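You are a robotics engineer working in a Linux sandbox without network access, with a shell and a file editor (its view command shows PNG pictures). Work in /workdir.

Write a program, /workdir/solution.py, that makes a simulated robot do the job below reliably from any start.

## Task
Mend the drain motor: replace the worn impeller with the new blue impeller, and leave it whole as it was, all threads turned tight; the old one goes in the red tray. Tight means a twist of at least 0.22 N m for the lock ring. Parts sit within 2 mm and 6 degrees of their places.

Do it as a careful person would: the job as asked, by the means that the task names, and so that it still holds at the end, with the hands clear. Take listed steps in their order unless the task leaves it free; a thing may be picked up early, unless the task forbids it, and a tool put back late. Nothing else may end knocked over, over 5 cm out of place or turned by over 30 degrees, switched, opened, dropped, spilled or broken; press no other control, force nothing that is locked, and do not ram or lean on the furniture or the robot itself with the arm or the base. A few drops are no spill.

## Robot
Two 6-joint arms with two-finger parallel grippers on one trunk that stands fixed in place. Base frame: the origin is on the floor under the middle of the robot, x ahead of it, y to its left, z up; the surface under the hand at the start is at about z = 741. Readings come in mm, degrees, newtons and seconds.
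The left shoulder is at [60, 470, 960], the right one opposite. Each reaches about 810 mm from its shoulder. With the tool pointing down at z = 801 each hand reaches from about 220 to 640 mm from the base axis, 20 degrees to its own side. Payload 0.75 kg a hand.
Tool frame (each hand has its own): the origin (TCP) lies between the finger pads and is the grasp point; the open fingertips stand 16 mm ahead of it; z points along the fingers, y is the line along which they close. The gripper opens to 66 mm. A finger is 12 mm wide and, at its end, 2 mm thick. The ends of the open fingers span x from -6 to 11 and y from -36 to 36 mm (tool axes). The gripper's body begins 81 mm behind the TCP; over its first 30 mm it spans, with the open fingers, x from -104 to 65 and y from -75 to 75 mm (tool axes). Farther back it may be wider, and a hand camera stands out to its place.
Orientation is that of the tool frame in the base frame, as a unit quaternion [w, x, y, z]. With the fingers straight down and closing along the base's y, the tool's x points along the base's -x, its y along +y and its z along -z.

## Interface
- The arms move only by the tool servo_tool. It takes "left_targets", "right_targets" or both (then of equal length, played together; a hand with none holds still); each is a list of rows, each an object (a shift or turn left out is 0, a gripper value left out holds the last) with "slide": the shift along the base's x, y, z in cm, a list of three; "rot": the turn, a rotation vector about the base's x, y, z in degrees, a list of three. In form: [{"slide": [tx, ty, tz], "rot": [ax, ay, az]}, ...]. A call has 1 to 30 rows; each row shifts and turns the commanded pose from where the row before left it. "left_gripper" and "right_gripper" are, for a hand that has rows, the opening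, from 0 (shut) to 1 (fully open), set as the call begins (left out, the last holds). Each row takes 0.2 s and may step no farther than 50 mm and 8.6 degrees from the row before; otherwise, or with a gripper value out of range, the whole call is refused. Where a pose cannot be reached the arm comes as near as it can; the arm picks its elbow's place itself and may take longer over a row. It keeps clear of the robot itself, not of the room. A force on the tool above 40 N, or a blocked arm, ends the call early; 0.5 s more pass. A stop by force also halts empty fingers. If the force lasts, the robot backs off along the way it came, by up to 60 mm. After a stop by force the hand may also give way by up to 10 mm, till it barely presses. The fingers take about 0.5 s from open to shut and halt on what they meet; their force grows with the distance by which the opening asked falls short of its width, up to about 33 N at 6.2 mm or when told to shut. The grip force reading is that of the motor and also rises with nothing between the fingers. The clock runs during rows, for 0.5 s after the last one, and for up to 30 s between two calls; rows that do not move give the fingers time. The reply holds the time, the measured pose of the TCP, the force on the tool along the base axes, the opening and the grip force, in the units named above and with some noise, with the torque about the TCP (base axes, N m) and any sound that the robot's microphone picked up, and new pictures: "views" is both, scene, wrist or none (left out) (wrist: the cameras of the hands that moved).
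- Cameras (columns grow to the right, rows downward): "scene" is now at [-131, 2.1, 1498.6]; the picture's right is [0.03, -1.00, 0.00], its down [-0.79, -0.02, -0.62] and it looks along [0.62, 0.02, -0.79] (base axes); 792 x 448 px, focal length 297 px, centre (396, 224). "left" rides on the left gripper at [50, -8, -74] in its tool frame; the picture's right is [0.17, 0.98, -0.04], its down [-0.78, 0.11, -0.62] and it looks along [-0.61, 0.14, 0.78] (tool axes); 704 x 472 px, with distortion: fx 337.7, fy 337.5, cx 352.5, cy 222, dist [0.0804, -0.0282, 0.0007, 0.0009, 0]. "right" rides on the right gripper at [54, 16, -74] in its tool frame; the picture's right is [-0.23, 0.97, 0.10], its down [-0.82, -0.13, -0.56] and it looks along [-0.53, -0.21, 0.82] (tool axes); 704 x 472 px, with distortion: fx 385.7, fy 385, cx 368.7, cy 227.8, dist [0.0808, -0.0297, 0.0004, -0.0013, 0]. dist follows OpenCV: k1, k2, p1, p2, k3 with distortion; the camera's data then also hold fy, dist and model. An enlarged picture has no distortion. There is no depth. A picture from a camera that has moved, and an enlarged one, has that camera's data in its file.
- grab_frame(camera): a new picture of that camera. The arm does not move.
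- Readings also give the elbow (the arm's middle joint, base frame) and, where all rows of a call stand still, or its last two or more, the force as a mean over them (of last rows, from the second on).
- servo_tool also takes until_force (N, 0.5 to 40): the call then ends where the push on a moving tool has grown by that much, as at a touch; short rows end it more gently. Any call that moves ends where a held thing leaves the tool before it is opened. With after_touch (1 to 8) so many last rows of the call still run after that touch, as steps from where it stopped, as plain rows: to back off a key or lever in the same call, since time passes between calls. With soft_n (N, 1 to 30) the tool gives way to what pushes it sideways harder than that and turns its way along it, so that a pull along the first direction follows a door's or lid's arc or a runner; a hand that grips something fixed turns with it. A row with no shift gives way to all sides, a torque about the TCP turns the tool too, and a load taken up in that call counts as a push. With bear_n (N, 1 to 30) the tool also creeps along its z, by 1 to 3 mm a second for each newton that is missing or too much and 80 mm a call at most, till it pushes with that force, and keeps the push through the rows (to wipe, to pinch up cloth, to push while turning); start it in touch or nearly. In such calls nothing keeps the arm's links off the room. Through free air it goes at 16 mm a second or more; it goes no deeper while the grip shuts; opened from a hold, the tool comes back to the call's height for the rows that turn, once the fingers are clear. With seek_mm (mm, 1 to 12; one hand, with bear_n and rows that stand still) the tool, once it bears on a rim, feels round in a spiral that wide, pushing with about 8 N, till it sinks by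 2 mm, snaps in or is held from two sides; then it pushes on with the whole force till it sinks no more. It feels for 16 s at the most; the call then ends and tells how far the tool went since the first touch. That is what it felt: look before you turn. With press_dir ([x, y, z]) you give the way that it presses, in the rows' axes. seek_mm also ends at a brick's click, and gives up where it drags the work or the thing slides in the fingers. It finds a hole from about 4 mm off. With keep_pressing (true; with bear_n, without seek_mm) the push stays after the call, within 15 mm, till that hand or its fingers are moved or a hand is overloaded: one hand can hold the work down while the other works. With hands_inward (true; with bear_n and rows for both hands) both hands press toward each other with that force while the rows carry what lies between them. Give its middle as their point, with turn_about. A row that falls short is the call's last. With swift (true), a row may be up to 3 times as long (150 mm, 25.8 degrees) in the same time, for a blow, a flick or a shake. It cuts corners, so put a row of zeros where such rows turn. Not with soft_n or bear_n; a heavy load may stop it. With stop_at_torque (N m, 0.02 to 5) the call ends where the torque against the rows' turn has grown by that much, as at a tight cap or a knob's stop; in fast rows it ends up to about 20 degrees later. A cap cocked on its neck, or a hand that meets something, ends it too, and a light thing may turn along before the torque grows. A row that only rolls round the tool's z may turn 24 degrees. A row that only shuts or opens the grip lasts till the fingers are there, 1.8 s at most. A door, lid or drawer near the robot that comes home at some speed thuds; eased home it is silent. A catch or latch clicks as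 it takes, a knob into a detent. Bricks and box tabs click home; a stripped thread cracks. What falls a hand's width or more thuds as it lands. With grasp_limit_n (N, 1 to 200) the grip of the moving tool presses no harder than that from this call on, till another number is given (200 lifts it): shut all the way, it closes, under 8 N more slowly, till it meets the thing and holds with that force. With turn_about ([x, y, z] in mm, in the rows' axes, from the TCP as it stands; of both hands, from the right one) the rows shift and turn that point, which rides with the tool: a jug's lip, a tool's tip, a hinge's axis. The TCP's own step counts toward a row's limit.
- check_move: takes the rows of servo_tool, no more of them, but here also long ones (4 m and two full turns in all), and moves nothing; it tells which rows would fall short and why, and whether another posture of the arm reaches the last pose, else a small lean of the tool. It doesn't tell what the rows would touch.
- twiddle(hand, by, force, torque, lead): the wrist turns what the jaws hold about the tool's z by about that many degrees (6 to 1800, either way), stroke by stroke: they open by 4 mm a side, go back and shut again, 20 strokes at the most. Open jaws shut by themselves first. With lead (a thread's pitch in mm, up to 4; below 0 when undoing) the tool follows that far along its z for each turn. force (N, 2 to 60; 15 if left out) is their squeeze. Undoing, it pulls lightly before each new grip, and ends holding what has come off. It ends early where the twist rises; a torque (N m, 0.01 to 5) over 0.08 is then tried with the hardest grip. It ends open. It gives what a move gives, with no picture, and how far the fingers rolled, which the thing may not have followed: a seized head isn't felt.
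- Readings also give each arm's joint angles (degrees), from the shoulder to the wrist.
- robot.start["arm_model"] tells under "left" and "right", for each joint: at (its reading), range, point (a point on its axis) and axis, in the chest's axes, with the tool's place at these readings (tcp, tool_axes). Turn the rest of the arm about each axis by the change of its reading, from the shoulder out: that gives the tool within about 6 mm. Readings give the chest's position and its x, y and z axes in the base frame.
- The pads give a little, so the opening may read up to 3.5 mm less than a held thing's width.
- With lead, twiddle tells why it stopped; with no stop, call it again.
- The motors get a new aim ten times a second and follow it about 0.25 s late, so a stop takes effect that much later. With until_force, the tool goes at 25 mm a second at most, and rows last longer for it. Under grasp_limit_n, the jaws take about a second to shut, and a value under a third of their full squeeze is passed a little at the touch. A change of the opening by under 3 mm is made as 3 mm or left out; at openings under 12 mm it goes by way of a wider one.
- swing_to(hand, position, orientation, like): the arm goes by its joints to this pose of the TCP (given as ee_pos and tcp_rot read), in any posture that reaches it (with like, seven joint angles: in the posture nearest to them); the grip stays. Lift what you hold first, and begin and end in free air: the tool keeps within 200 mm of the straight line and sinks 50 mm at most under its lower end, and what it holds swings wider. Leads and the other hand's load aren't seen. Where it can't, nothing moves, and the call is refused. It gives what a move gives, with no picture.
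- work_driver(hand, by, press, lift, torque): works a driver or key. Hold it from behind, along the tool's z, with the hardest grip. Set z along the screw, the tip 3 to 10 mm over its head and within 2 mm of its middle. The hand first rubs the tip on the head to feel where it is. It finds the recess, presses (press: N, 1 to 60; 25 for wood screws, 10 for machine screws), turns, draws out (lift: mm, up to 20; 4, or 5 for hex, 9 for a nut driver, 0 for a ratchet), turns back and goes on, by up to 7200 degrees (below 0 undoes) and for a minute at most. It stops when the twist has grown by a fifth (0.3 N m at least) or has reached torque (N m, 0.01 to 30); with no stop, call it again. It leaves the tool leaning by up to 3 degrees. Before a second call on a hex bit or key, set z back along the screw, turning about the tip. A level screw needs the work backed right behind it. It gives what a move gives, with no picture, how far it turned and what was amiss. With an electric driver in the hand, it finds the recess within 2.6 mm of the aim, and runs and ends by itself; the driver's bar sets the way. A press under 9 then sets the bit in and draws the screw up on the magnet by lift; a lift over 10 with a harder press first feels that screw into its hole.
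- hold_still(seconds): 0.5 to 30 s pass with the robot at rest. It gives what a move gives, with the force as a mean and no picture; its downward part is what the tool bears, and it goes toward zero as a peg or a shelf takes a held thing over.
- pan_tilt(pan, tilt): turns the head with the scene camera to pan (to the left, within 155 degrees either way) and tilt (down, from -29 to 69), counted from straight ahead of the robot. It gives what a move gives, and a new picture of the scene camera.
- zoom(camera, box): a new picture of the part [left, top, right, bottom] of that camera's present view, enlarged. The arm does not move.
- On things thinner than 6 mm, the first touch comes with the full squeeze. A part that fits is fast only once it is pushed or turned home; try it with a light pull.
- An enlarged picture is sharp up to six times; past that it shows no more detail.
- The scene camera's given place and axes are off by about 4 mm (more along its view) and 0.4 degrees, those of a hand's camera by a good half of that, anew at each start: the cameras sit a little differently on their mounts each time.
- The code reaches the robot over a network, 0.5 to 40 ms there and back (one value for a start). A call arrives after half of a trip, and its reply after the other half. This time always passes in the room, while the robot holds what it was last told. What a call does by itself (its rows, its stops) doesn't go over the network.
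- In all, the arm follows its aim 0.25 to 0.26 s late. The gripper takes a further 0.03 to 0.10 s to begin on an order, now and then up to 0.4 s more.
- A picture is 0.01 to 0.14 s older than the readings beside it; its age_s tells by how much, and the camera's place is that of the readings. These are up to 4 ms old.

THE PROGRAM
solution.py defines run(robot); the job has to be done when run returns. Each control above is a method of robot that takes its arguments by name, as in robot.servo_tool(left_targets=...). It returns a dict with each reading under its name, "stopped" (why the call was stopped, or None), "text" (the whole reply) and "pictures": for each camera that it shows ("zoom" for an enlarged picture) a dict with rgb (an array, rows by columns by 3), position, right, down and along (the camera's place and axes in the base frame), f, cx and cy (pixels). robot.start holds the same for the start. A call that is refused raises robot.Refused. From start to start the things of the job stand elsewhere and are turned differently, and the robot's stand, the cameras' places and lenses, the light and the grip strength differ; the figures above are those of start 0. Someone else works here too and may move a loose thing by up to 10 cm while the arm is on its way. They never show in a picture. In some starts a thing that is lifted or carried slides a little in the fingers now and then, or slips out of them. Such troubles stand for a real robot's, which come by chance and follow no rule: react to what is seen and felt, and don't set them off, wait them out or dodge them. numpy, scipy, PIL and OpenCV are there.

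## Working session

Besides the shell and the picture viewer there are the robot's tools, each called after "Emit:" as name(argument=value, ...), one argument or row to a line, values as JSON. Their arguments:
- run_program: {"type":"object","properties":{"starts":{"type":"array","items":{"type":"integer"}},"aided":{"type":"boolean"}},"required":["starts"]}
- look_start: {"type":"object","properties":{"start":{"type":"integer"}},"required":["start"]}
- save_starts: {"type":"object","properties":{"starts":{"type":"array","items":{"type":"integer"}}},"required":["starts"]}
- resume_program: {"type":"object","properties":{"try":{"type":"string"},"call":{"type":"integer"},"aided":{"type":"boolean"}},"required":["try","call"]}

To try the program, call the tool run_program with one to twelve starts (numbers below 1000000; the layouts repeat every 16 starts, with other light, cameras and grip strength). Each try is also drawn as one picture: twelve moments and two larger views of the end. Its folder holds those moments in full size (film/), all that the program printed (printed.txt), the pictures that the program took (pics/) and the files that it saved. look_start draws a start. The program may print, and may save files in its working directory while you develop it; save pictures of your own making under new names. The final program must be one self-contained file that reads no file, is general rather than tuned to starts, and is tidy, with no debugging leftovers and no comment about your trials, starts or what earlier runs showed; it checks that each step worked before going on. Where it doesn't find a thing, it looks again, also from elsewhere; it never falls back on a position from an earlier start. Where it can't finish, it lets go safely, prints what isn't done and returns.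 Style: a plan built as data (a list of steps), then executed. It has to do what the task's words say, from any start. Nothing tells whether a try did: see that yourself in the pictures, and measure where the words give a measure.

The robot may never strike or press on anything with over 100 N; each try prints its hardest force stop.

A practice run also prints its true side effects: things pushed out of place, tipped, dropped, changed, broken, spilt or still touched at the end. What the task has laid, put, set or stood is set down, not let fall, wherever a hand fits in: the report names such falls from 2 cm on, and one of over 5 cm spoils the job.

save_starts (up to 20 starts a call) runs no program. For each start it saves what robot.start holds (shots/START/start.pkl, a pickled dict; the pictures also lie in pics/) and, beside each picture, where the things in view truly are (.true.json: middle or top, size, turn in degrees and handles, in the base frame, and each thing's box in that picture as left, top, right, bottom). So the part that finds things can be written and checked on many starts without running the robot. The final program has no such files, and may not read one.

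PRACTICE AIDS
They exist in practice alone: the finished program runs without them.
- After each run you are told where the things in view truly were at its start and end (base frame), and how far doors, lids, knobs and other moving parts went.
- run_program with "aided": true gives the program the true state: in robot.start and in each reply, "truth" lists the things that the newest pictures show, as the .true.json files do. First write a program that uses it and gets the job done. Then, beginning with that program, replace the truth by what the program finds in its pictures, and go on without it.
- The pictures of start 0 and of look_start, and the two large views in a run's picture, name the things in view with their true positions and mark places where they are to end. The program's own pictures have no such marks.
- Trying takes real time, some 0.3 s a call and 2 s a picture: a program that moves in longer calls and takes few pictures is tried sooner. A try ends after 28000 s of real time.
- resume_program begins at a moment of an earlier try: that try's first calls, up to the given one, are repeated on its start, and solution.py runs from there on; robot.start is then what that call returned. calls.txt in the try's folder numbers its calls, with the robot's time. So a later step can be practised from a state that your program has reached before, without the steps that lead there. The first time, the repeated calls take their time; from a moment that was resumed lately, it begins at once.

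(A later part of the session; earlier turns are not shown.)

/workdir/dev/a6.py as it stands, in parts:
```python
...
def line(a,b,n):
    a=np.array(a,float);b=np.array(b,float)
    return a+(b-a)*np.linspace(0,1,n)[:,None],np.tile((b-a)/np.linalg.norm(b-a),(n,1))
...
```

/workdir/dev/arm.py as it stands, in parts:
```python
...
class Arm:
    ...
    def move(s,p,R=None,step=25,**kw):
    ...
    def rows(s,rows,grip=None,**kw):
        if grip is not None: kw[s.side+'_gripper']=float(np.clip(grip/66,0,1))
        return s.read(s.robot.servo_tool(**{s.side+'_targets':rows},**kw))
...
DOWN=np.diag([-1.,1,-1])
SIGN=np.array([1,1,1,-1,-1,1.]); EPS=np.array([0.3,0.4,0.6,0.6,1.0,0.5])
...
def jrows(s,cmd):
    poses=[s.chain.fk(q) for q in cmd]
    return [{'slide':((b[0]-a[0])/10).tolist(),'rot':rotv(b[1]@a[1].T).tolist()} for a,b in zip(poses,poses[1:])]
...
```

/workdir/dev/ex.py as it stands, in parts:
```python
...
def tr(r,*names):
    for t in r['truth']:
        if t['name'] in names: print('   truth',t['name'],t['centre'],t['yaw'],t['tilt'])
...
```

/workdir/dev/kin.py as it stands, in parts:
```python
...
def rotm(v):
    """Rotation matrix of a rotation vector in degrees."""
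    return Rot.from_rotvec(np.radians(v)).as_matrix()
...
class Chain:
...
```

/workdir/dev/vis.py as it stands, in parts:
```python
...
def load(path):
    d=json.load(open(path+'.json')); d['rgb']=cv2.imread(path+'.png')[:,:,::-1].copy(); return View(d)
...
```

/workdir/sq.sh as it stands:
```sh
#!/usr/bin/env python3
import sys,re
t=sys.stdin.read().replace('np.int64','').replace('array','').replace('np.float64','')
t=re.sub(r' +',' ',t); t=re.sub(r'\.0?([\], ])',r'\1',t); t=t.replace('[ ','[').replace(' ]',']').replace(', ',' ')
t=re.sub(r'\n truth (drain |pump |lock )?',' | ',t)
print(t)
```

View /workdir/pics/m.png

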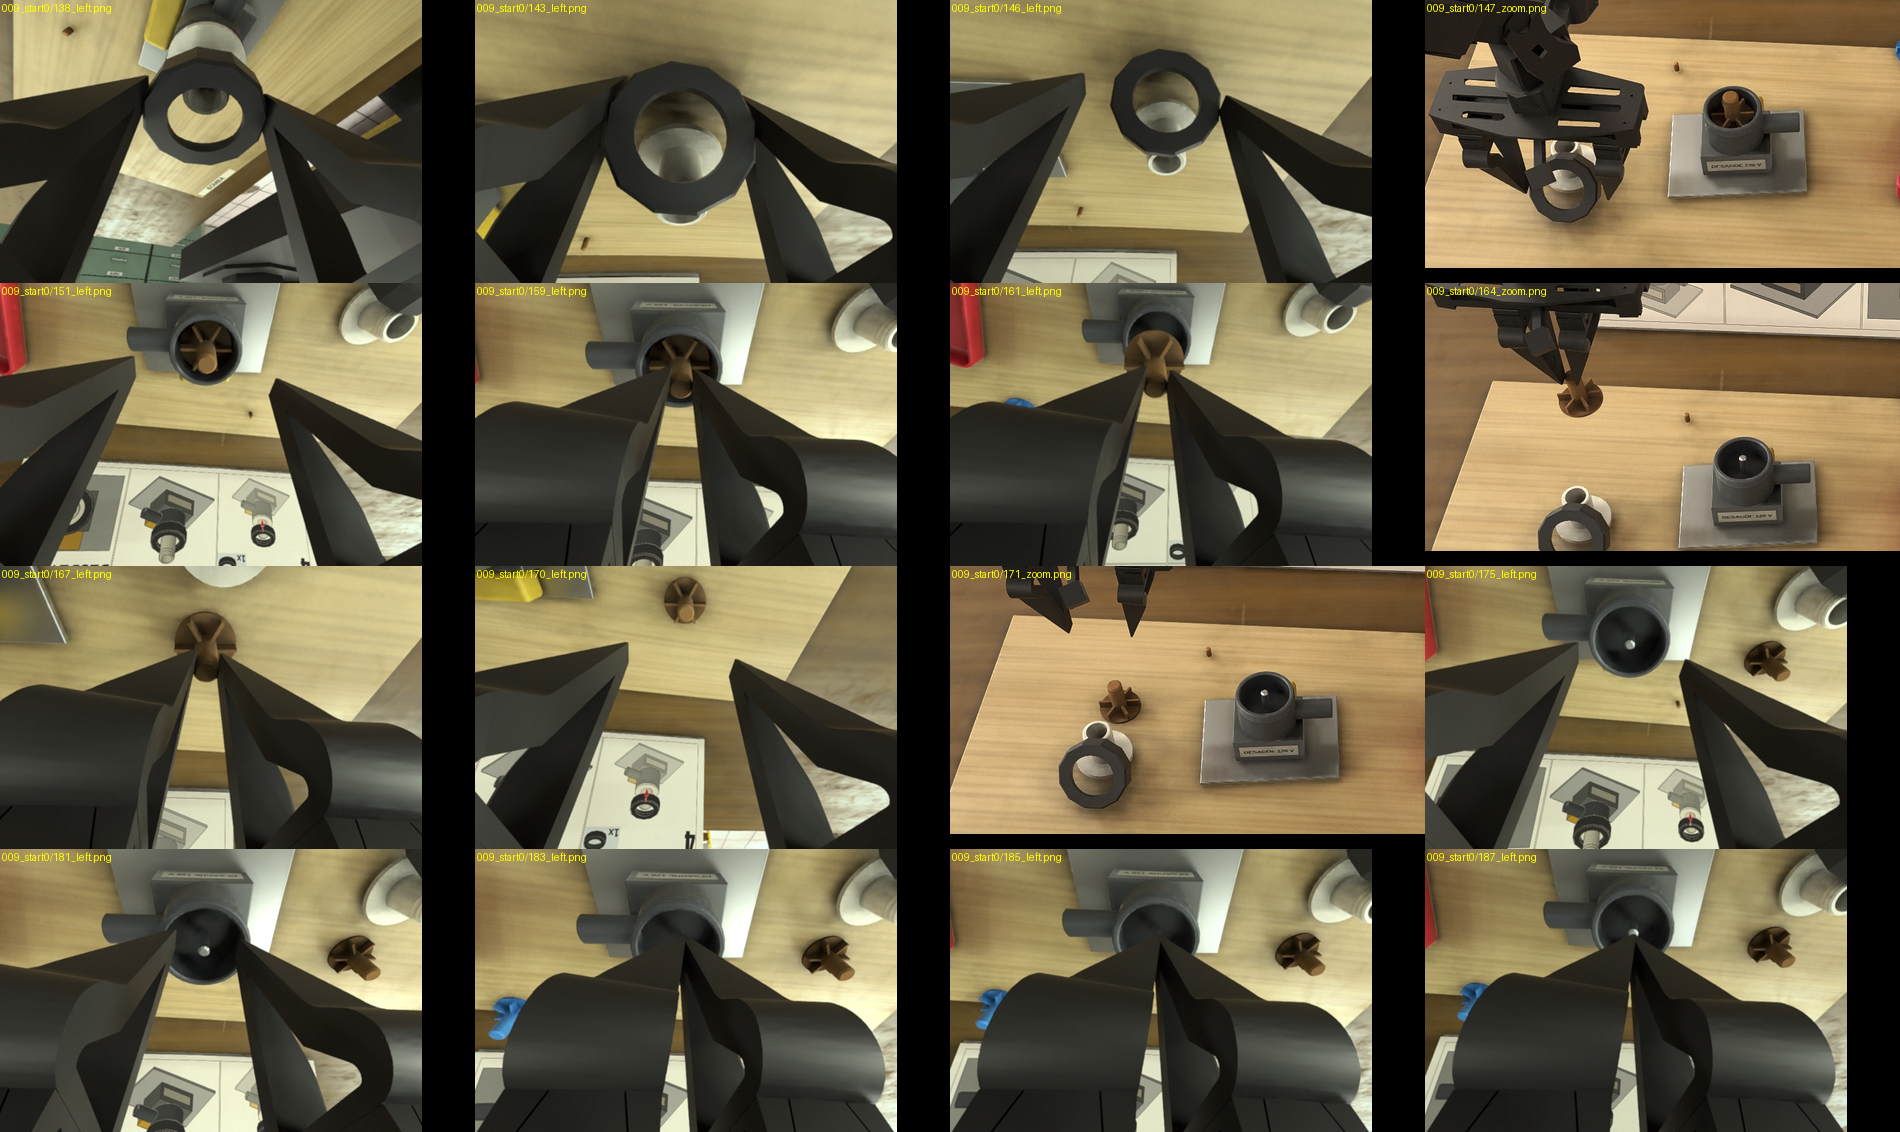

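```bash
cd /workdir && grep -n " 180.5" runs/009*/calls.txt; cat > solution.py <<'EOF'
import sys,pickle; sys.path.insert(0,'/workdir/dev')
from ex import *
def run(robot):
    L=Arm(robot,'left'); s=0.963
    L.band=np.array([0.22,0.7,0.5,0.25,0.25,0.22])
    G=rotm([-0.3,-1.9,0])@rotm([0,0,-5])@DOWN; up=-G[:,2]
    seat=np.array([393.4,95.8,848.2])
    def creep(p,tol=0.3):
        for i in range(25):
            e=(p-L.p); e=(e-up*(e@up))[:2]
            if np.linalg.norm(e)<tol: break
            J=L.chain.fk(L.q,True)[2]; dq=np.zeros(6); dq[3:5]=np.clip(np.linalg.solve(J[:2,3:5],e),-1,1); dq=np.sign(dq)*np.minimum(np.abs(dq),0.08+0.4*np.abs(dq))
            L.rows(L.jrows([L.q+L.slack,L.q+L.slack+dq])); L.slack=np.clip(L.slack+dq,-L.band,L.band)
        return i
    for off in ([0,0],[1,0],[0,1],[-1,0],[0,-1],[2,0],[0,2],[-2,0],[0,-2],[3,0],[0,3],[-3,0],[0,-3]):
        p=seat+[*off,0]
        L.move(p+up*36,G,step=8); L.move(p+up*24,G,step=4); n=creep(p+up*24)
        out=[]
        for h in (21,18,15,12,8,4,0):
            L.move(p+up*h,G,step=2); d=L.p-seat; out.append(f"{(d-up*(d@up))[:2].round(1)} {d@up:.1f} F{L.force[2]:.0f}")
            if L.force[2]>9: break
        r=robot.grab_frame(camera='left'); print(off,n,' | '.join(out)); tr(r,'worn impeller','drain motor')
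        L.move(L.p+up*25,G,step=8)
EOF
```

```text
133:133 180.5 s servo_tool
134:134 180.5 s grab_frame
```

Emit:
resume_program(
  try="009_start0",
  call=133,
  aided=true,
)

```text
start 0: the program ran to its end; ended at 449 s after 298 calls; force stops 0; side effects: dp worn is still touched; picture: runs/010_start0/film.png
truly, at the start (base frame, mm): drain motor middle [390.0, 101.0, 786.0], turned -80.0 degrees; blue impeller middle [516.0, -56.0, 768.0], turned -17.0 degrees; pump cover middle [390.0, 101.0, 833.0], turned -80.0 degrees; lock ring middle [390.0, 101.0, 819.0], turned -80.0 degrees; worn impeller middle [390.0, 101.0, 818.0], turned -80.0 degrees; scrap top [388.0, -94.0, 755.0], turned -19.0 degrees; red tray middle [388.0, -94.0, 762.0], turned -19.0 degrees; drain motor parts board middle [381.0, 61.0, 751.0], turned -93.0 degrees; drain motor leaflet middle [705.0, 67.0, 873.0], turned -92.0 degrees
truly, at the end (base frame, mm): drain motor middle [389.0, 103.0, 786.0], turned -94.0 degrees; blue impeller middle [516.0, -57.0, 768.0], turned -17.0 degrees; pump cover middle [375.0, 236.0, 771.0], turned -128.0 degrees; lock ring middle [343.0, 235.0, 778.0], turned -82.0 degrees; worn impeller middle [393.0, 95.0, 855.0], turned -84.0 degrees; scrap top [388.0, -94.0, 755.0], turned -19.0 degrees; drain motor parts board middle [381.0, 61.0, 751.0], turned -93.0 degrees; red tray middle [388.0, -94.0, 762.0], turned -19.0 degrees; drain motor leaflet middle [705.0, 67.0, 873.0], turned -92.0 degrees
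86.0 0
[1, 0] 16 [ 3.3 -0.7] 25.2 F-0 | [ 1.3 -0.5] 19.4 F5 | [ 2.6 -1. ] 18.9 F7 | [ 4.4 -1.2] 18.3 F11
   truth drain motor [393.0, 99.0, 786.0] -88.0 0
   truth worn impeller [399.0, 97.0, 837.0] -85.0 3
[0, 1] 8 [ 1.5 -0.2] 24.6 F-0 | [0.4 1.1] 18.8 F2 | [-0.5  0.4] 16.4 F2 | [-0.2  0.5] 13.0 F6 | [ 1.6 -0. ] 10.1 F11
   truth drain motor [393.0, 99.0, 786.0] -88.0 0
   truth worn impeller [395.0, 99.0, 829.0] -85.0 8
[-1, 0] 24 [ 1.3 -0.9] 24.3 F0 | [0.6 0.5] 19.1 F3 | [1.  0.1] 18.9 F8 | [ 3.8 -1. ] 17.8 F11
   truth drain motor [392.0, 99.0, 786.0] -89.0 0
   truth worn impeller [398.0, 98.0, 837.0] -85.0 5
[0, -1] 4 [ 1.  -2.1] 25.2 F0 | [-1.1 -1.1] 17.3 F2 | [-0.6 -0.3] 16.2 F0 | [ 3.  -0.9] 14.0 F7 | [ 2.4 -1. ] 11.9 F9
   truth drain motor [392.0, 99.0, 786.0] -89.0 0
   truth worn impeller [395.0, 98.0, 831.0] -86.0 12
[2, 0] 5 [ 2.3 -0.8] 24.0 F1 | [ 1.7 -0.5] 18.7 F2 | [ 1.7 -0.5] 18.4 F3 | [ 5.  -1.5] 17.7 F12
   truth drain motor [392.0, 99.0, 786.0] -89.0 0
   truth worn impeller [399.0, 97.0, 836.0] -85.0 5
[0, 2] 23 [2.1 0. ] 25.8 F1 | [1.  1.5] 18.7 F2 | [-0.8  0.9] 16.0 F3 | [-0.9  0.7] 12.9 F6 | [-0.8  0.9] 9.7 F6 | [-1.   0.7] 6.4 F9 | [-1.5  0.7] 3.4 F13
   truth drain motor [392.0, 99.0, 786.0] -89.0 0
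   truth worn impeller [393.0, 99.0, 822.0] -84.0 4
[-2, 0] 5 [0.1 0.2] 23.3 F-0 | [-0.8 -0.6] 18.4 F5 | [ 0.2 -1.4] 17.6 F8 | [ 0.3 -1.5] 17.4 F12
   truth drain motor [389.0, 103.0, 786.0] -94.0 0
   truth worn impeller [395.0, 97.0, 837.0] -84.0 4
[0, -2] 24 [ 1.6 -3.6] 24.2 F-3 | [-0.2 -3. ] 17.9 F4 | [ 0.3 -2.1] 18.0 F3 | [ 1.5 -2.5] 17.5 F10
   truth drain motor [389.0, 103.0, 786.0] -94.0 0
   truth worn impeller [395.0, 96.0, 836.0] -84.0 5
[3, 0] 20 [ 4.3 -3.3] 24.6 F-0 | [ 3.4 -0.5] 17.7 F1 | [ 3.6 -0.7] 17.2 F4 | [ 3.6 -1. ] 17.2 F13
   truth drain motor [389.0, 103.0, 786.0] -94.0 0
   truth worn impeller [397.0, 98.0, 836.0] -84.0 5
[0, 3] 13 [1.5 1.2] 24.0 F0 | [1.2 4.3] 17.7 F1 | [ 0.3 -0.3] 17.5 F0 | [ 1.5 -1.4] 17.2 F10
   truth drain motor [389.0, 103.0, 786.0] -94.0 0
   truth worn impeller [395.0, 97.0, 836.0] -84.0 5
[-3, 0] 10 [-2.  -1.9] 25.6 F0 | [-1.3  0.3] 17.7 F2 | [-1.2  0.2] 17.4 F7 | [-0.9  0.1] 17.6 F14
   truth drain motor [389.0, 103.0, 786.0] -94.0 0
   truth worn impeller [393.0, 99.0, 837.0] -84.0 6
[0, -3] 21 [-0.8 -4.4] 22.6 F-3 | [ 0.2 -3.3] 18.0 F0 | [-0.  -3.1] 17.4 F1 | [ 1.7 -4.3] 16.9 F12
   truth drain motor [389.0, 103.0, 786.0] -94.0 0
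   truth worn impeller [396.0, 95.0, 836.0] -84.0 5
```

```bash
cd /workdir && ./sq.sh < runs/010*/printed.txt | head -6
```

```text
[0 0] 11 [1.4 -0] 24.2 F1 | [0.1 -0.5] 18 F2 | [0.2 -0.4] 16.4 F3 | [0.6 -0.5] 15.1 F6 | [0.3 -0.4] 7.5 F6 | [0.5 -0.2] 5.1 F7 | [-0.2 -0.3] -0.3 F6 | motor [396 98 786] -86 0 | worn impeller [395 98 818] -86 0
[1 0] 16 [3.3 -0.7] 25.2 F-0 | [1.3 -0.5] 19.4 F5 | [2.6 -1] 18.9 F7 | [4.4 -1.2] 18.3 F11 | motor [393 99 786] -88 0 | worn impeller [399 97 837] -85 3
[0 1] 8 [1.5 -0.2] 24.6 F-0 | [0.4 1.1] 18.8 F2 | [-0.5 0.4] 16.4 F2 | [-0.2 0.5] 13 F6 | [1.6 -0] 10.1 F11 | motor [393 99 786] -88 0 | worn impeller [395 99 829] -85 8
[-1 0] 24 [1.3 -0.9] 24.3 F0 | [0.6 0.5] 19.1 F3 | [1 0.1] 18.9 F8 | [3.8 -1] 17.8 F11 | motor [392 99 786] -89 0 | worn impeller [398 98 837] -85 5
[0 -1] 4 [1 -2.1] 25.2 F0 | [-1.1 -1.1] 17.3 F2 | [-0.6 -0.3] 16.2 F0 | [3 -0.9] 14 F7 | [2.4 -1] 11.9 F9 | motor [392 99 786] -89 0 | worn impeller [395 98 831] -86 12
[2 0] 5 [2.3 -0.8] 24 F1 | [1.7 -0.5] 18.7 F2 | [1.7 -0.5] 18.4 F3 | [5 -1.5] 17.7 F12 | motor [392 99 786] -89 0 | worn impeller [399 97 836] -85 5
```

```bash
cd /workdir && cat > solution.py <<'EOF'
import sys,pickle,time; sys.path.insert(0,'/workdir/dev')
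from ex import *
def run(robot):
    L=Arm(robot,'left');R=Arm(robot,'right'); s=0.963
    b=L.band=np.array([0.22,0.7,0.5,0.25,0.25,0.22])
    c0=np.array([390,101,827.2]); log=[]
    R.move([330,-280,1000],DOWN)
    L.move(c0+[0,0,40],rotm([0,0,-5])@DOWN)
    q=L.q.copy(); cmd=[q+L.slack]
    def go(qs,tag,rest=0,**kw):
        r=L.rows(L.jrows([cmd[0]]+list(qs))+[{}]*rest,**kw); cmd[0]=qs[-1] if len(qs) else cmd[0]
        log.append((tag,cmd[0].copy(),L.q.copy(),L.force,L.torque,r))
    t0=time.time()
    for j,st,n in ((4,0.04,20),(3,0.04,20),(0,0.04,14),(1,0.08,16),(2,0.08,14)):
        go([q+b*SIGN*(-1)**(k+1)*a for k,a in enumerate(np.linspace(2.5,0.5,14))]+[q],'dither',4)
        d=np.zeros(6); d[j]=st
        for k in list(range(1,n+1))+list(range(n-1,-n//2,-1)): go([q+d*k],f'j{j}',2)
    print(time.time()-t0,len(log))
    pickle.dump(log,open('log.pkl','wb'))
EOF
cat > dev/a8.py <<'EOF'
import pickle,sys,glob; sys.path.insert(0,'dev')
from ex import *
s=pickle.load(open('shots/0/start.pkl','rb'))
ch=Chain(s['arm_model']['left'],np.array(s['chest position']))
L=pickle.load(open(sorted(glob.glob('runs/*/log.pkl'))[-1],'rb'))
C=np.array([l[1] for l in L]);Q=np.array([l[2] for l in L])
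tau=[]
for l in L:
    J=ch.fk(l[2],True)[2]; tau.append(np.r_[(np.degrees(J[:3]).T@l[3]/1000)[:3],(J[3:].T@l[4])[3:]])
tau=-np.array(tau)/[0.4,2,2.3,0.08,0.08,0.08]*[0.22,0.7,0.5,0.25,0.25,0.22]
W=np.full((6*170,len(L)*8+10,3),255,np.uint8)
for j in range(6):
    sc=60 if j in(1,2) else 90
    for g in np.arange(-1,1.01,0.25): cv2.line(W,(0,int(j*170+100-g*sc)),(W.shape[1],int(j*170+100-g*sc)),(0,0,0) if g==0 else (225,225,225)) if abs(g)<0.6 else 0
    for Y,col in ((C-C[0],(255,0,0)),(Q-Q[0],(0,0,255)),(tau,(0,160,0))):
        cv2.polylines(W,[np.c_[np.arange(len(L))*8,j*170+100-Y[:,j]*sc].astype(np.int32)],False,col,1,cv2.LINE_AA)
cv2.imwrite('pics/m.png',W)
EOF
```

```text
(no output)
```

Emit:
run_program(
  starts=[0],
  aided=true,
)

```text
start 0: the program ran to its end; ended at 259 s after 212 calls; force stops 0; side effects: none; picture: runs/011_start0/film.png
truly, at the start (base frame, mm): drain motor middle [390.0, 101.0, 786.0], turned -80.0 degrees; blue impeller middle [516.0, -56.0, 768.0], turned -17.0 degrees; pump cover middle [390.0, 101.0, 833.0], turned -80.0 degrees; lock ring middle [390.0, 101.0, 819.0], turned -80.0 degrees; worn impeller middle [390.0, 101.0, 818.0], turned -80.0 degrees; scrap top [388.0, -94.0, 755.0], turned -19.0 degrees; red tray middle [388.0, -94.0, 762.0], turned -19.0 degrees; drain motor parts board middle [381.0, 61.0, 751.0], turned -93.0 degrees; drain motor leaflet middle [705.0, 67.0, 873.0], turned -92.0 degrees
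truly, at the end (base frame, mm): drain motor middle [390.0, 101.0, 786.0], turned -80.0 degrees; blue impeller middle [516.0, -56.0, 768.0], turned -17.0 degrees; pump cover middle [390.0, 101.0, 833.0], turned -80.0 degrees; lock ring middle [390.0, 101.0, 819.0], turned -80.0 degrees; worn impeller middle [390.0, 101.0, 818.0], turned -80.0 degrees; scrap top [388.0, -94.0, 755.0], turned -19.0 degrees; drain motor parts board middle [381.0, 61.0, 751.0], turned -93.0 degrees; red tray middle [388.0, -94.0, 762.0], turned -19.0 degrees; drain motor leaflet middle [705.0, 67.0, 873.0], turned -92.0 degrees
144.4153401851654 210
```

```bash
cd /workdir && python3 dev/a8.py
```

```text
(no output)
```

View /workdir/pics/m.png

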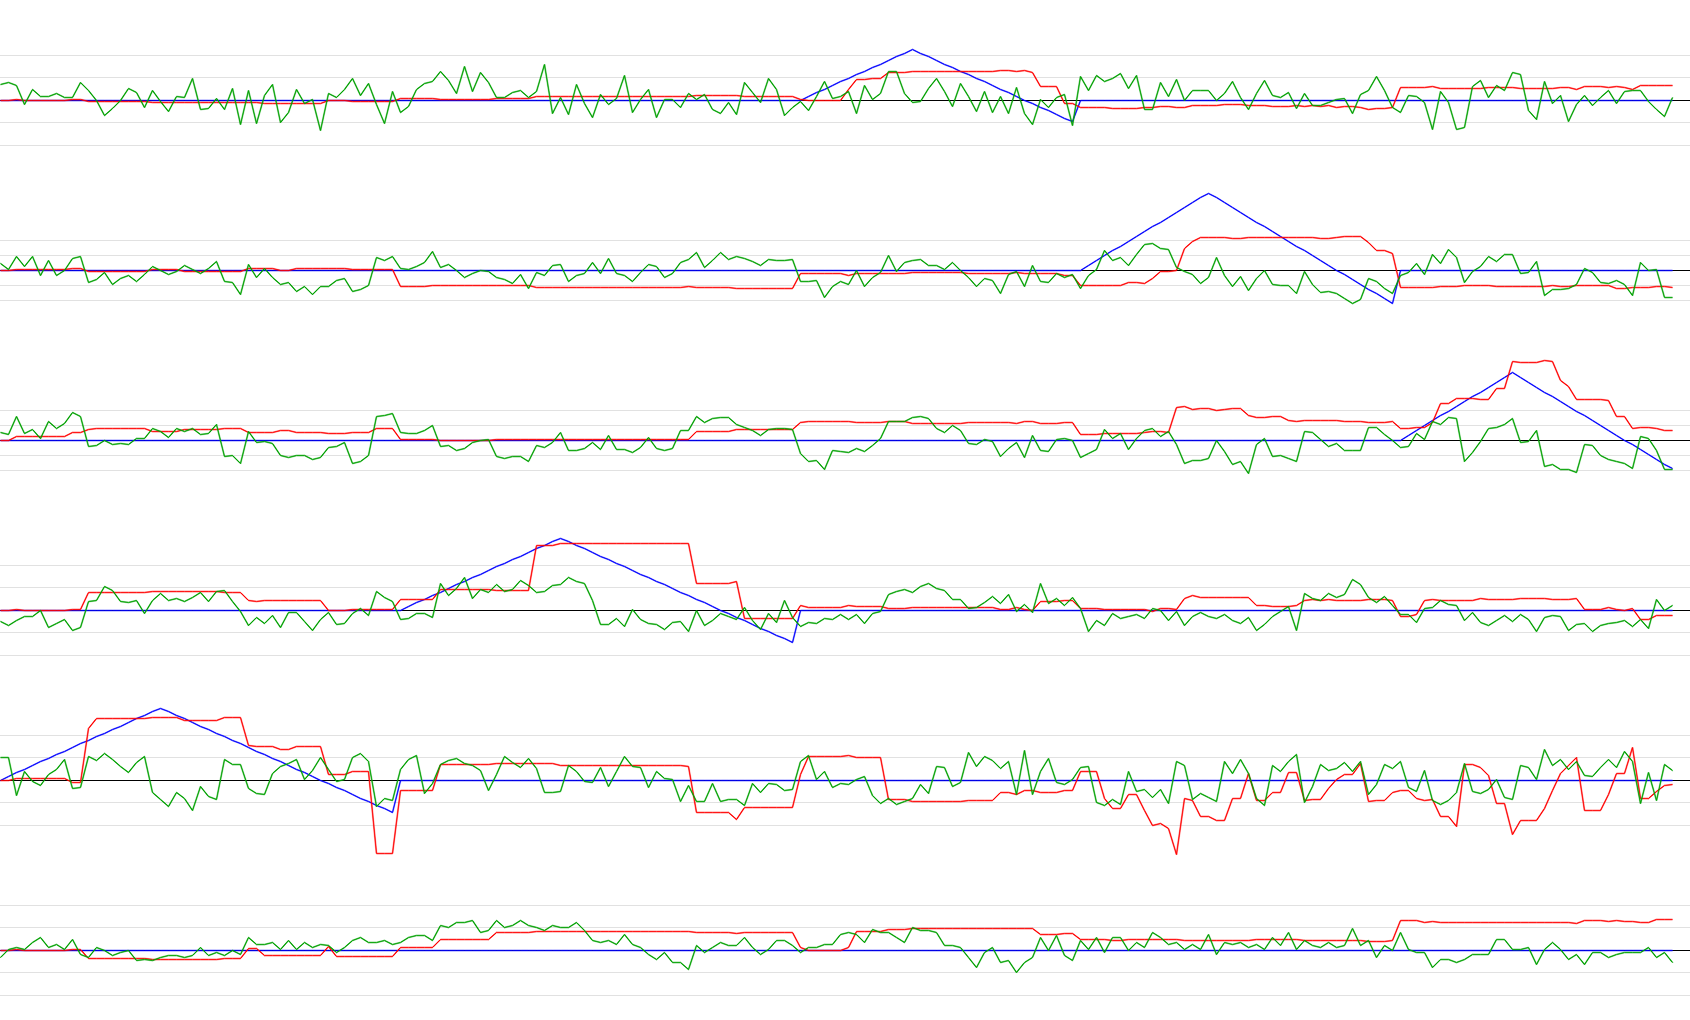

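```bash
cd /workdir && cat > solution.py <<'EOF'
import sys,pickle,time; sys.path.insert(0,'/workdir/dev')
from ex import *
def run(robot):
    L=Arm(robot,'left');R=Arm(robot,'right'); s=0.963
    b=L.band=np.array([0.22,0.7,0.5,0.25,0.25,0.22])
    c0=np.array([390,101,827.2]); log=[]
    R.move([330,-280,1000],DOWN)
    L.move(c0+[0,0,40],rotm([0,0,-5])@DOWN)
    q=L.q.copy(); cmd=[q+L.slack]
    def go(qs,tag,rest=0,**kw):
        r=L.rows(L.jrows([cmd[0]]+list(qs))+[{}]*rest,**kw); cmd[0]=qs[-1] if len(qs) else cmd[0]
        log.append((tag,cmd[0].copy(),L.q.copy(),L.force,L.torque,r))
    p0,R0=L.chain.fk(q)
    for dp,dr,n in (([0,0,0],[0,0.05,0],30),([0.12,0,0],[0,0,0],30),([0,0,0],[0,0,0.1],20),([0,0,-0.2],[0,0,0],20)):
        go([q+b*SIGN*(-1)**(k+1)*a for k,a in enumerate(np.linspace(2.5,0.5,14))]+[q],'dither',8)
        for k in range(1,n+1):
            r=L.rows([{'slide':[a/10 for a in dp],'rot':dr}]+[{}]*8)
            cmd[0]=L.chain.ik(p0+np.array(dp)*k,rotm(np.array(dr)*k)@R0,q)
            log.append(('x',cmd[0].copy(),L.q.copy(),L.force,L.torque,r))
    pickle.dump(log,open('log.pkl','wb'))
    print(robot.check_move(left_targets=[{'slide':[0.123,0,0],'rot':[0,0.123,0]},{'slide':[50,0,0]}])['text'])
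EOF
```

```text
(no output)
```

Emit:
run_program(
  starts=[0],
  aided=true,
)

```text
start 0: the program ran to its end; ended at 259 s after 107 calls; force stops 0; side effects: none; picture: runs/012_start0/film.png
truly, at the start (base frame, mm): drain motor middle [390.0, 101.0, 786.0], turned -80.0 degrees; blue impeller middle [516.0, -56.0, 768.0], turned -17.0 degrees; pump cover middle [390.0, 101.0, 833.0], turned -80.0 degrees; lock ring middle [390.0, 101.0, 819.0], turned -80.0 degrees; worn impeller middle [390.0, 101.0, 818.0], turned -80.0 degrees; scrap top [388.0, -94.0, 755.0], turned -19.0 degrees; red tray middle [388.0, -94.0, 762.0], turned -19.0 degrees; drain motor parts board middle [381.0, 61.0, 751.0], turned -93.0 degrees; drain motor leaflet middle [705.0, 67.0, 873.0], turned -92.0 degrees
truly, at the end (base frame, mm): drain motor middle [390.0, 101.0, 786.0], turned -80.0 degrees; blue impeller middle [516.0, -56.0, 768.0], turned -17.0 degrees; pump cover middle [390.0, 101.0, 833.0], turned -80.0 degrees; lock ring middle [390.0, 101.0, 819.0], turned -80.0 degrees; worn impeller middle [390.0, 101.0, 818.0], turned -80.0 degrees; scrap top [388.0, -94.0, 755.0], turned -19.0 degrees; drain motor parts board middle [381.0, 61.0, 751.0], turned -93.0 degrees; red tray middle [388.0, -94.0, 762.0], turned -19.0 degrees; drain motor leaflet middle [705.0, 67.0, 873.0], turned -92.0 degrees
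left hand would fall short: row 2 (row 2: joint 2 at its end (1 is at the shoulder); short by 358.0 mm and 0.0 degrees; no clear posture reaches the last pose from here)
```

```bash
cd /workdir && python3 dev/a8.py
```

```text
(no output)
```

View /workdir/pics/m.png

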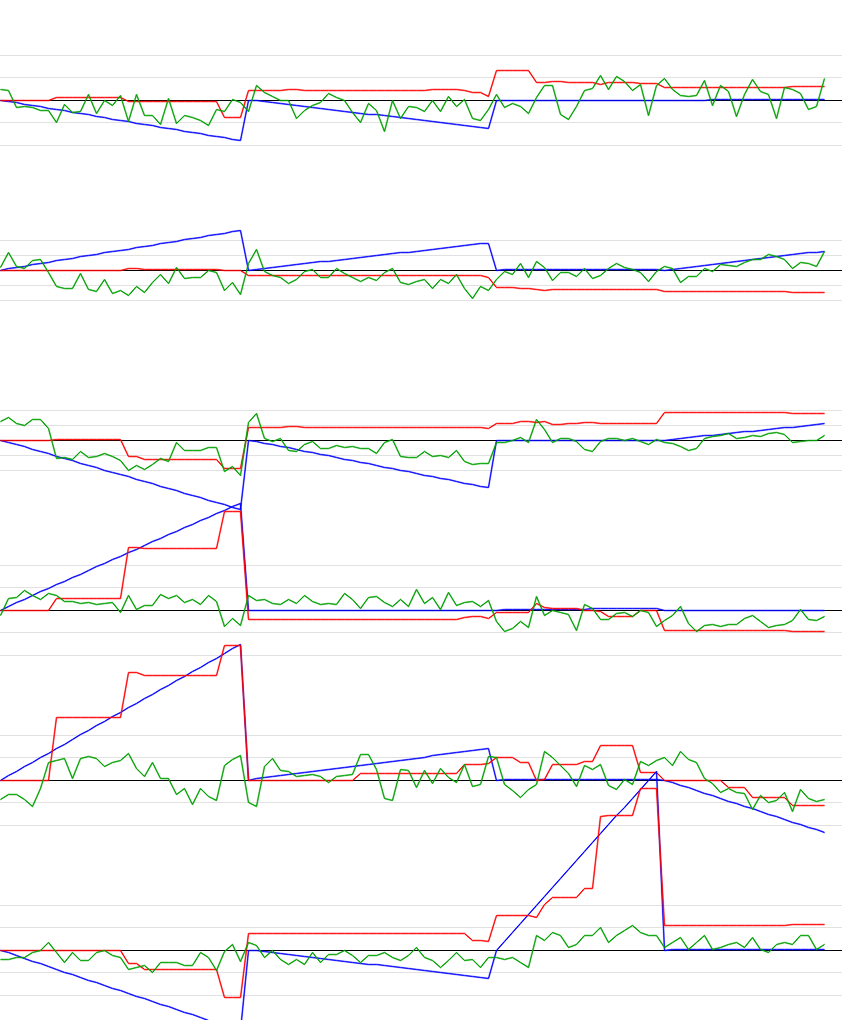

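```bash
cd /workdir && cat > solution.py <<'EOF'
import sys,pickle,time; sys.path.insert(0,'/workdir/dev')
from ex import *
def run(robot):
    L=Arm(robot,'left');R=Arm(robot,'right'); s=0.963
    b=L.band=np.array([0.22,0.7,0.5,0.25,0.25,0.22])
    c0=np.array([390,101,827.2]); log=[]
    R.move([330,-280,1000],DOWN)
    L.move(c0+[0,0,40],rotm([0,0,-5])@DOWN)
    p0,R0=L.p.copy(),L.R.copy(); Z=rotm([0,0,L.q[0]]); cur=[np.zeros(3)]; q0=L.q.copy()
    def go(ps,tag,rest=1):
        ps=[cur[0]]+[np.array(p,float) for p in ps]; cur[0]=ps[-1]
        L.rows([{'slide':list(Z.T@(b-a)/10)} for a,b in zip(ps,ps[1:])]+[{}]*rest)
        log.append((tag,cur[0],Z@(L.p-p0),L.q-q0,Z@L.force))
    d=np.array([8,6,10.])
    for i in range(5):
        go([d*k/3 for k in (1,2,3)],'up'); go([d*k/3 for k in (2,1,0,-1,-2,-3)],'dn')
    d=np.array([3.5,2,-0.]); e=np.array([0,0,3.])
    for i in range(6):
        sg=(-1)**i
        go([(d*np.cos(k*np.pi/2)+e*np.sin(k*np.pi/2))*a*sg for k,a in enumerate(np.linspace(2.2,0.3,28))]+[d*0],'spiral')
    for i in range(6): go([[0,0,1],[0,0,0]],'1mm')
    for k in list(range(1,13))+list(range(11,-13,-1)): go([[0.5*k,0,0]],'rad',0)
    pickle.dump(log,open('log.pkl','wb'))
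EOF
```

```text
(no output)
```

Emit:
run_program(
  starts=[0],
  aided=true,
)

```text
start 0: the program ran to its end; ended at 94 s after 60 calls; force stops 0; side effects: none; picture: runs/013_start0/film.png
truly, at the start (base frame, mm): drain motor middle [390.0, 101.0, 786.0], turned -80.0 degrees; blue impeller middle [516.0, -56.0, 768.0], turned -17.0 degrees; pump cover middle [390.0, 101.0, 833.0], turned -80.0 degrees; lock ring middle [390.0, 101.0, 819.0], turned -80.0 degrees; worn impeller middle [390.0, 101.0, 818.0], turned -80.0 degrees; scrap top [388.0, -94.0, 755.0], turned -19.0 degrees; red tray middle [388.0, -94.0, 762.0], turned -19.0 degrees; drain motor parts board middle [381.0, 61.0, 751.0], turned -93.0 degrees; drain motor leaflet middle [705.0, 67.0, 873.0], turned -92.0 degrees
truly, at the end (base frame, mm): drain motor middle [390.0, 101.0, 786.0], turned -80.0 degrees; blue impeller middle [516.0, -56.0, 768.0], turned -17.0 degrees; pump cover middle [390.0, 101.0, 833.0], turned -80.0 degrees; lock ring middle [390.0, 101.0, 819.0], turned -80.0 degrees; worn impeller middle [390.0, 101.0, 818.0], turned -80.0 degrees; scrap top [388.0, -94.0, 755.0], turned -19.0 degrees; drain motor parts board middle [381.0, 61.0, 751.0], turned -93.0 degrees; red tray middle [388.0, -94.0, 762.0], turned -19.0 degrees; drain motor leaflet middle [705.0, 67.0, 873.0], turned -92.0 degrees
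```

```bash
cd /workdir && python3 -c "
import pickle,glob,numpy as np
np.set_printoptions(precision=2,suppress=True,linewidth=200)
for t,c,p,q,f in pickle.load(open(sorted(glob.glob('runs/*/log.pkl'))[-1],'rb')): print(t,c[0],p.round(1),q[:5])
" | ./sq.sh
```

```text
up 8 [9.6 2.9 9.8] [-0.33 1.08 -3.94 -0.02 2.82]
dn -8 [-5 -5.5 -17.1] [0.67 0.78 2.19 -0.07 -2.53]
up 8 [10.6 2.6 9.9] [-0.25 1.13 -4.03 -0.11 2.64]
dn -8 [-4 -4.5 -17] [0.56 0.92 1.91 -0.08 -2.42]
up 8 [9.7 3.4 11] [-0.35 0.88 -3.81 -0.11 2.68]
dn -8 [-4.6 -5.2 -17.6] [0.64 0.89 2.09 -0.06 -2.53]
up 8 [9.6 3 9.7] [-0.29 0.94 -3.67 -0.15 2.49]
dn -8 [-5 -4 -17.7] [0.49 0.83 2.22 -0.04 -2.61]
up 8 [9.7 2.8 11.1] [-0.27 0.9 -3.88 -0.12 2.78]
dn -8 [-5.5 -4.4 -16.8] [0.55 0.67 2.33 -0.08 -2.54]
spiral 0 [2.6 -0.9 -3] [0.15 0.72 -0.68 -0.11 -0.02]
spiral 0 [2 -1 -3.4] [0.16 0.72 -0.59 -0.1 -0.01]
spiral 0 [1.9 -0.6 -3.8] [0.11 0.72 -0.5 -0.11 -0.11]
spiral 0 [2.1 -1.1 -2.4] [0.18 0.55 -0.48 -0.12 -0.11]
spiral 0 [2.9 -0.7 -3.2] [0.13 0.78 -0.74 -0.12 -0.04]
spiral 0 [2.1 -0.4 -3] [0.1 0.73 -0.66 -0.13 0.08]
1mm 0 [2.5 -0.5 -3.1] [0.09 0.73 -0.67 -0.11 -0.02]
1mm 0 [2.4 -0.4 -3.1] [0.1 0.73 -0.66 -0.14 -0]
1mm 0 [2.4 -0.5 -3.1] [0.1 0.73 -0.66 -0.13 0]
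1mm 0 [2.4 -0.5 -3.1] [0.1 0.73 -0.66 -0.13 0]
1mm 0 [2.4 -0.5 -3.1] [0.1 0.73 -0.66 -0.13 0]
1mm 0 [2.4 -0.5 -3.1] [0.1 0.73 -0.66 -0.13 0]
rad 0.5 [2.4 -0.5 -3.1] [0.1 0.73 -0.66 -0.13 0]
rad 1 [2.2 -0.4 -3] [0.1 0.74 -0.68 -0.14 0.06]
rad 1.5 [2.2 -0.4 -3] [0.1 0.74 -0.68 -0.14 0.06]
rad 2 [2.2 -0.4 -3] [0.1 0.74 -0.68 -0.14 0.06]
rad 2.5 [2.3 -0.5 -2.6] [0.1 0.74 -0.77 -0.13 0.17]
rad 3 [3.4 -0.5 -1.6] [0.1 0.73 -0.97 -0.11 0.2]
rad 3.5 [4 -0.4 -0.6] [0.09 0.74 -1.2 -0.12 0.38]
rad 4 [4.5 -0.4 -0.1] [0.09 0.73 -1.29 -0.12 0.38]
rad 4.5 [5.4 -0.5 1] [0.11 0.78 -1.6 -0.13 0.58]
rad 5 [6 -0.4 0.8] [0.1 0.93 -1.81 -0.13 0.65]
rad 5.5 [6.9 -0.5 0.5] [0.1 1.07 -2.02 -0.1 0.66]
rad 6 [7.6 -0.4 0.4] [0.09 1.22 -2.27 -0.1 0.78]
rad 5.5 [7.6 -0.4 0.4] [0.08 1.22 -2.27 -0.1 0.77]
rad 5 [7.7 -0.4 0.5] [0.09 1.23 -2.28 -0.1 0.77]
rad 4.5 [7.7 -0.4 0.5] [0.09 1.23 -2.28 -0.1 0.77]
rad 4 [8 -0.4 0.4] [0.09 1.23 -2.28 -0.12 0.68]
rad 3.5 [8.1 -0.4 0.5] [0.09 1.23 -2.29 -0.12 0.66]
rad 3 [7.4 -0.4 -0.8] [0.09 1.22 -2.02 -0.1 0.46]
rad 2.5 [7.4 -0.4 -0.8] [0.09 1.22 -2.02 -0.1 0.46]
rad 2 [6.2 -0.4 -2.5] [0.09 1.24 -1.7 -0.12 0.29]
rad 1.5 [6.2 -0.4 -2.5] [0.09 1.24 -1.7 -0.12 0.29]
rad 1 [4.9 -0.5 -4.3] [0.09 1.23 -1.31 -0.1 0.06]
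rad 0.5 [4.9 -0.5 -4.3] [0.09 1.23 -1.31 -0.1 0.06]
rad 0 [4.9 -0.5 -4.3] [0.09 1.23 -1.31 -0.1 0.06]
rad -0.5 [3.1 -0.5 -6.1] [0.1 1.23 -0.91 -0.13 -0.05]
rad -1 [2.2 -0.6 -7.6] [0.11 1.25 -0.66 -0.11 -0.21]
rad -1.5 [2.2 -0.6 -7.6] [0.11 1.25 -0.66 -0.11 -0.21]
rad -2 [1.1 -0.4 -8] [0.09 1.13 -0.36 -0.12 -0.32]
rad -2.5 [0.6 -0.4 -8.5] [0.09 1.1 -0.2 -0.11 -0.42]
rad -3 [0.3 -0.4 -8] [0.09 0.99 -0.1 -0.12 -0.43]
rad -3.5 [-0.5 -0.5 -7.6] [0.1 0.84 0.1 -0.11 -0.44]
rad -4 [-0.7 -0.5 -8] [0.11 0.8 0.24 -0.13 -0.6]
rad -4.5 [-1.6 -0.6 -8] [0.12 0.64 0.53 -0.13 -0.73]
rad -5 [-1.6 -0.6 -8] [0.12 0.64 0.53 -0.13 -0.73]
rad -5.5 [-1.7 -0.6 -7.4] [0.12 0.52 0.6 -0.13 -0.73]
rad -6 [-2.5 -0.5 -7.7] [0.11 0.43 0.83 -0.13 -0.82]
```

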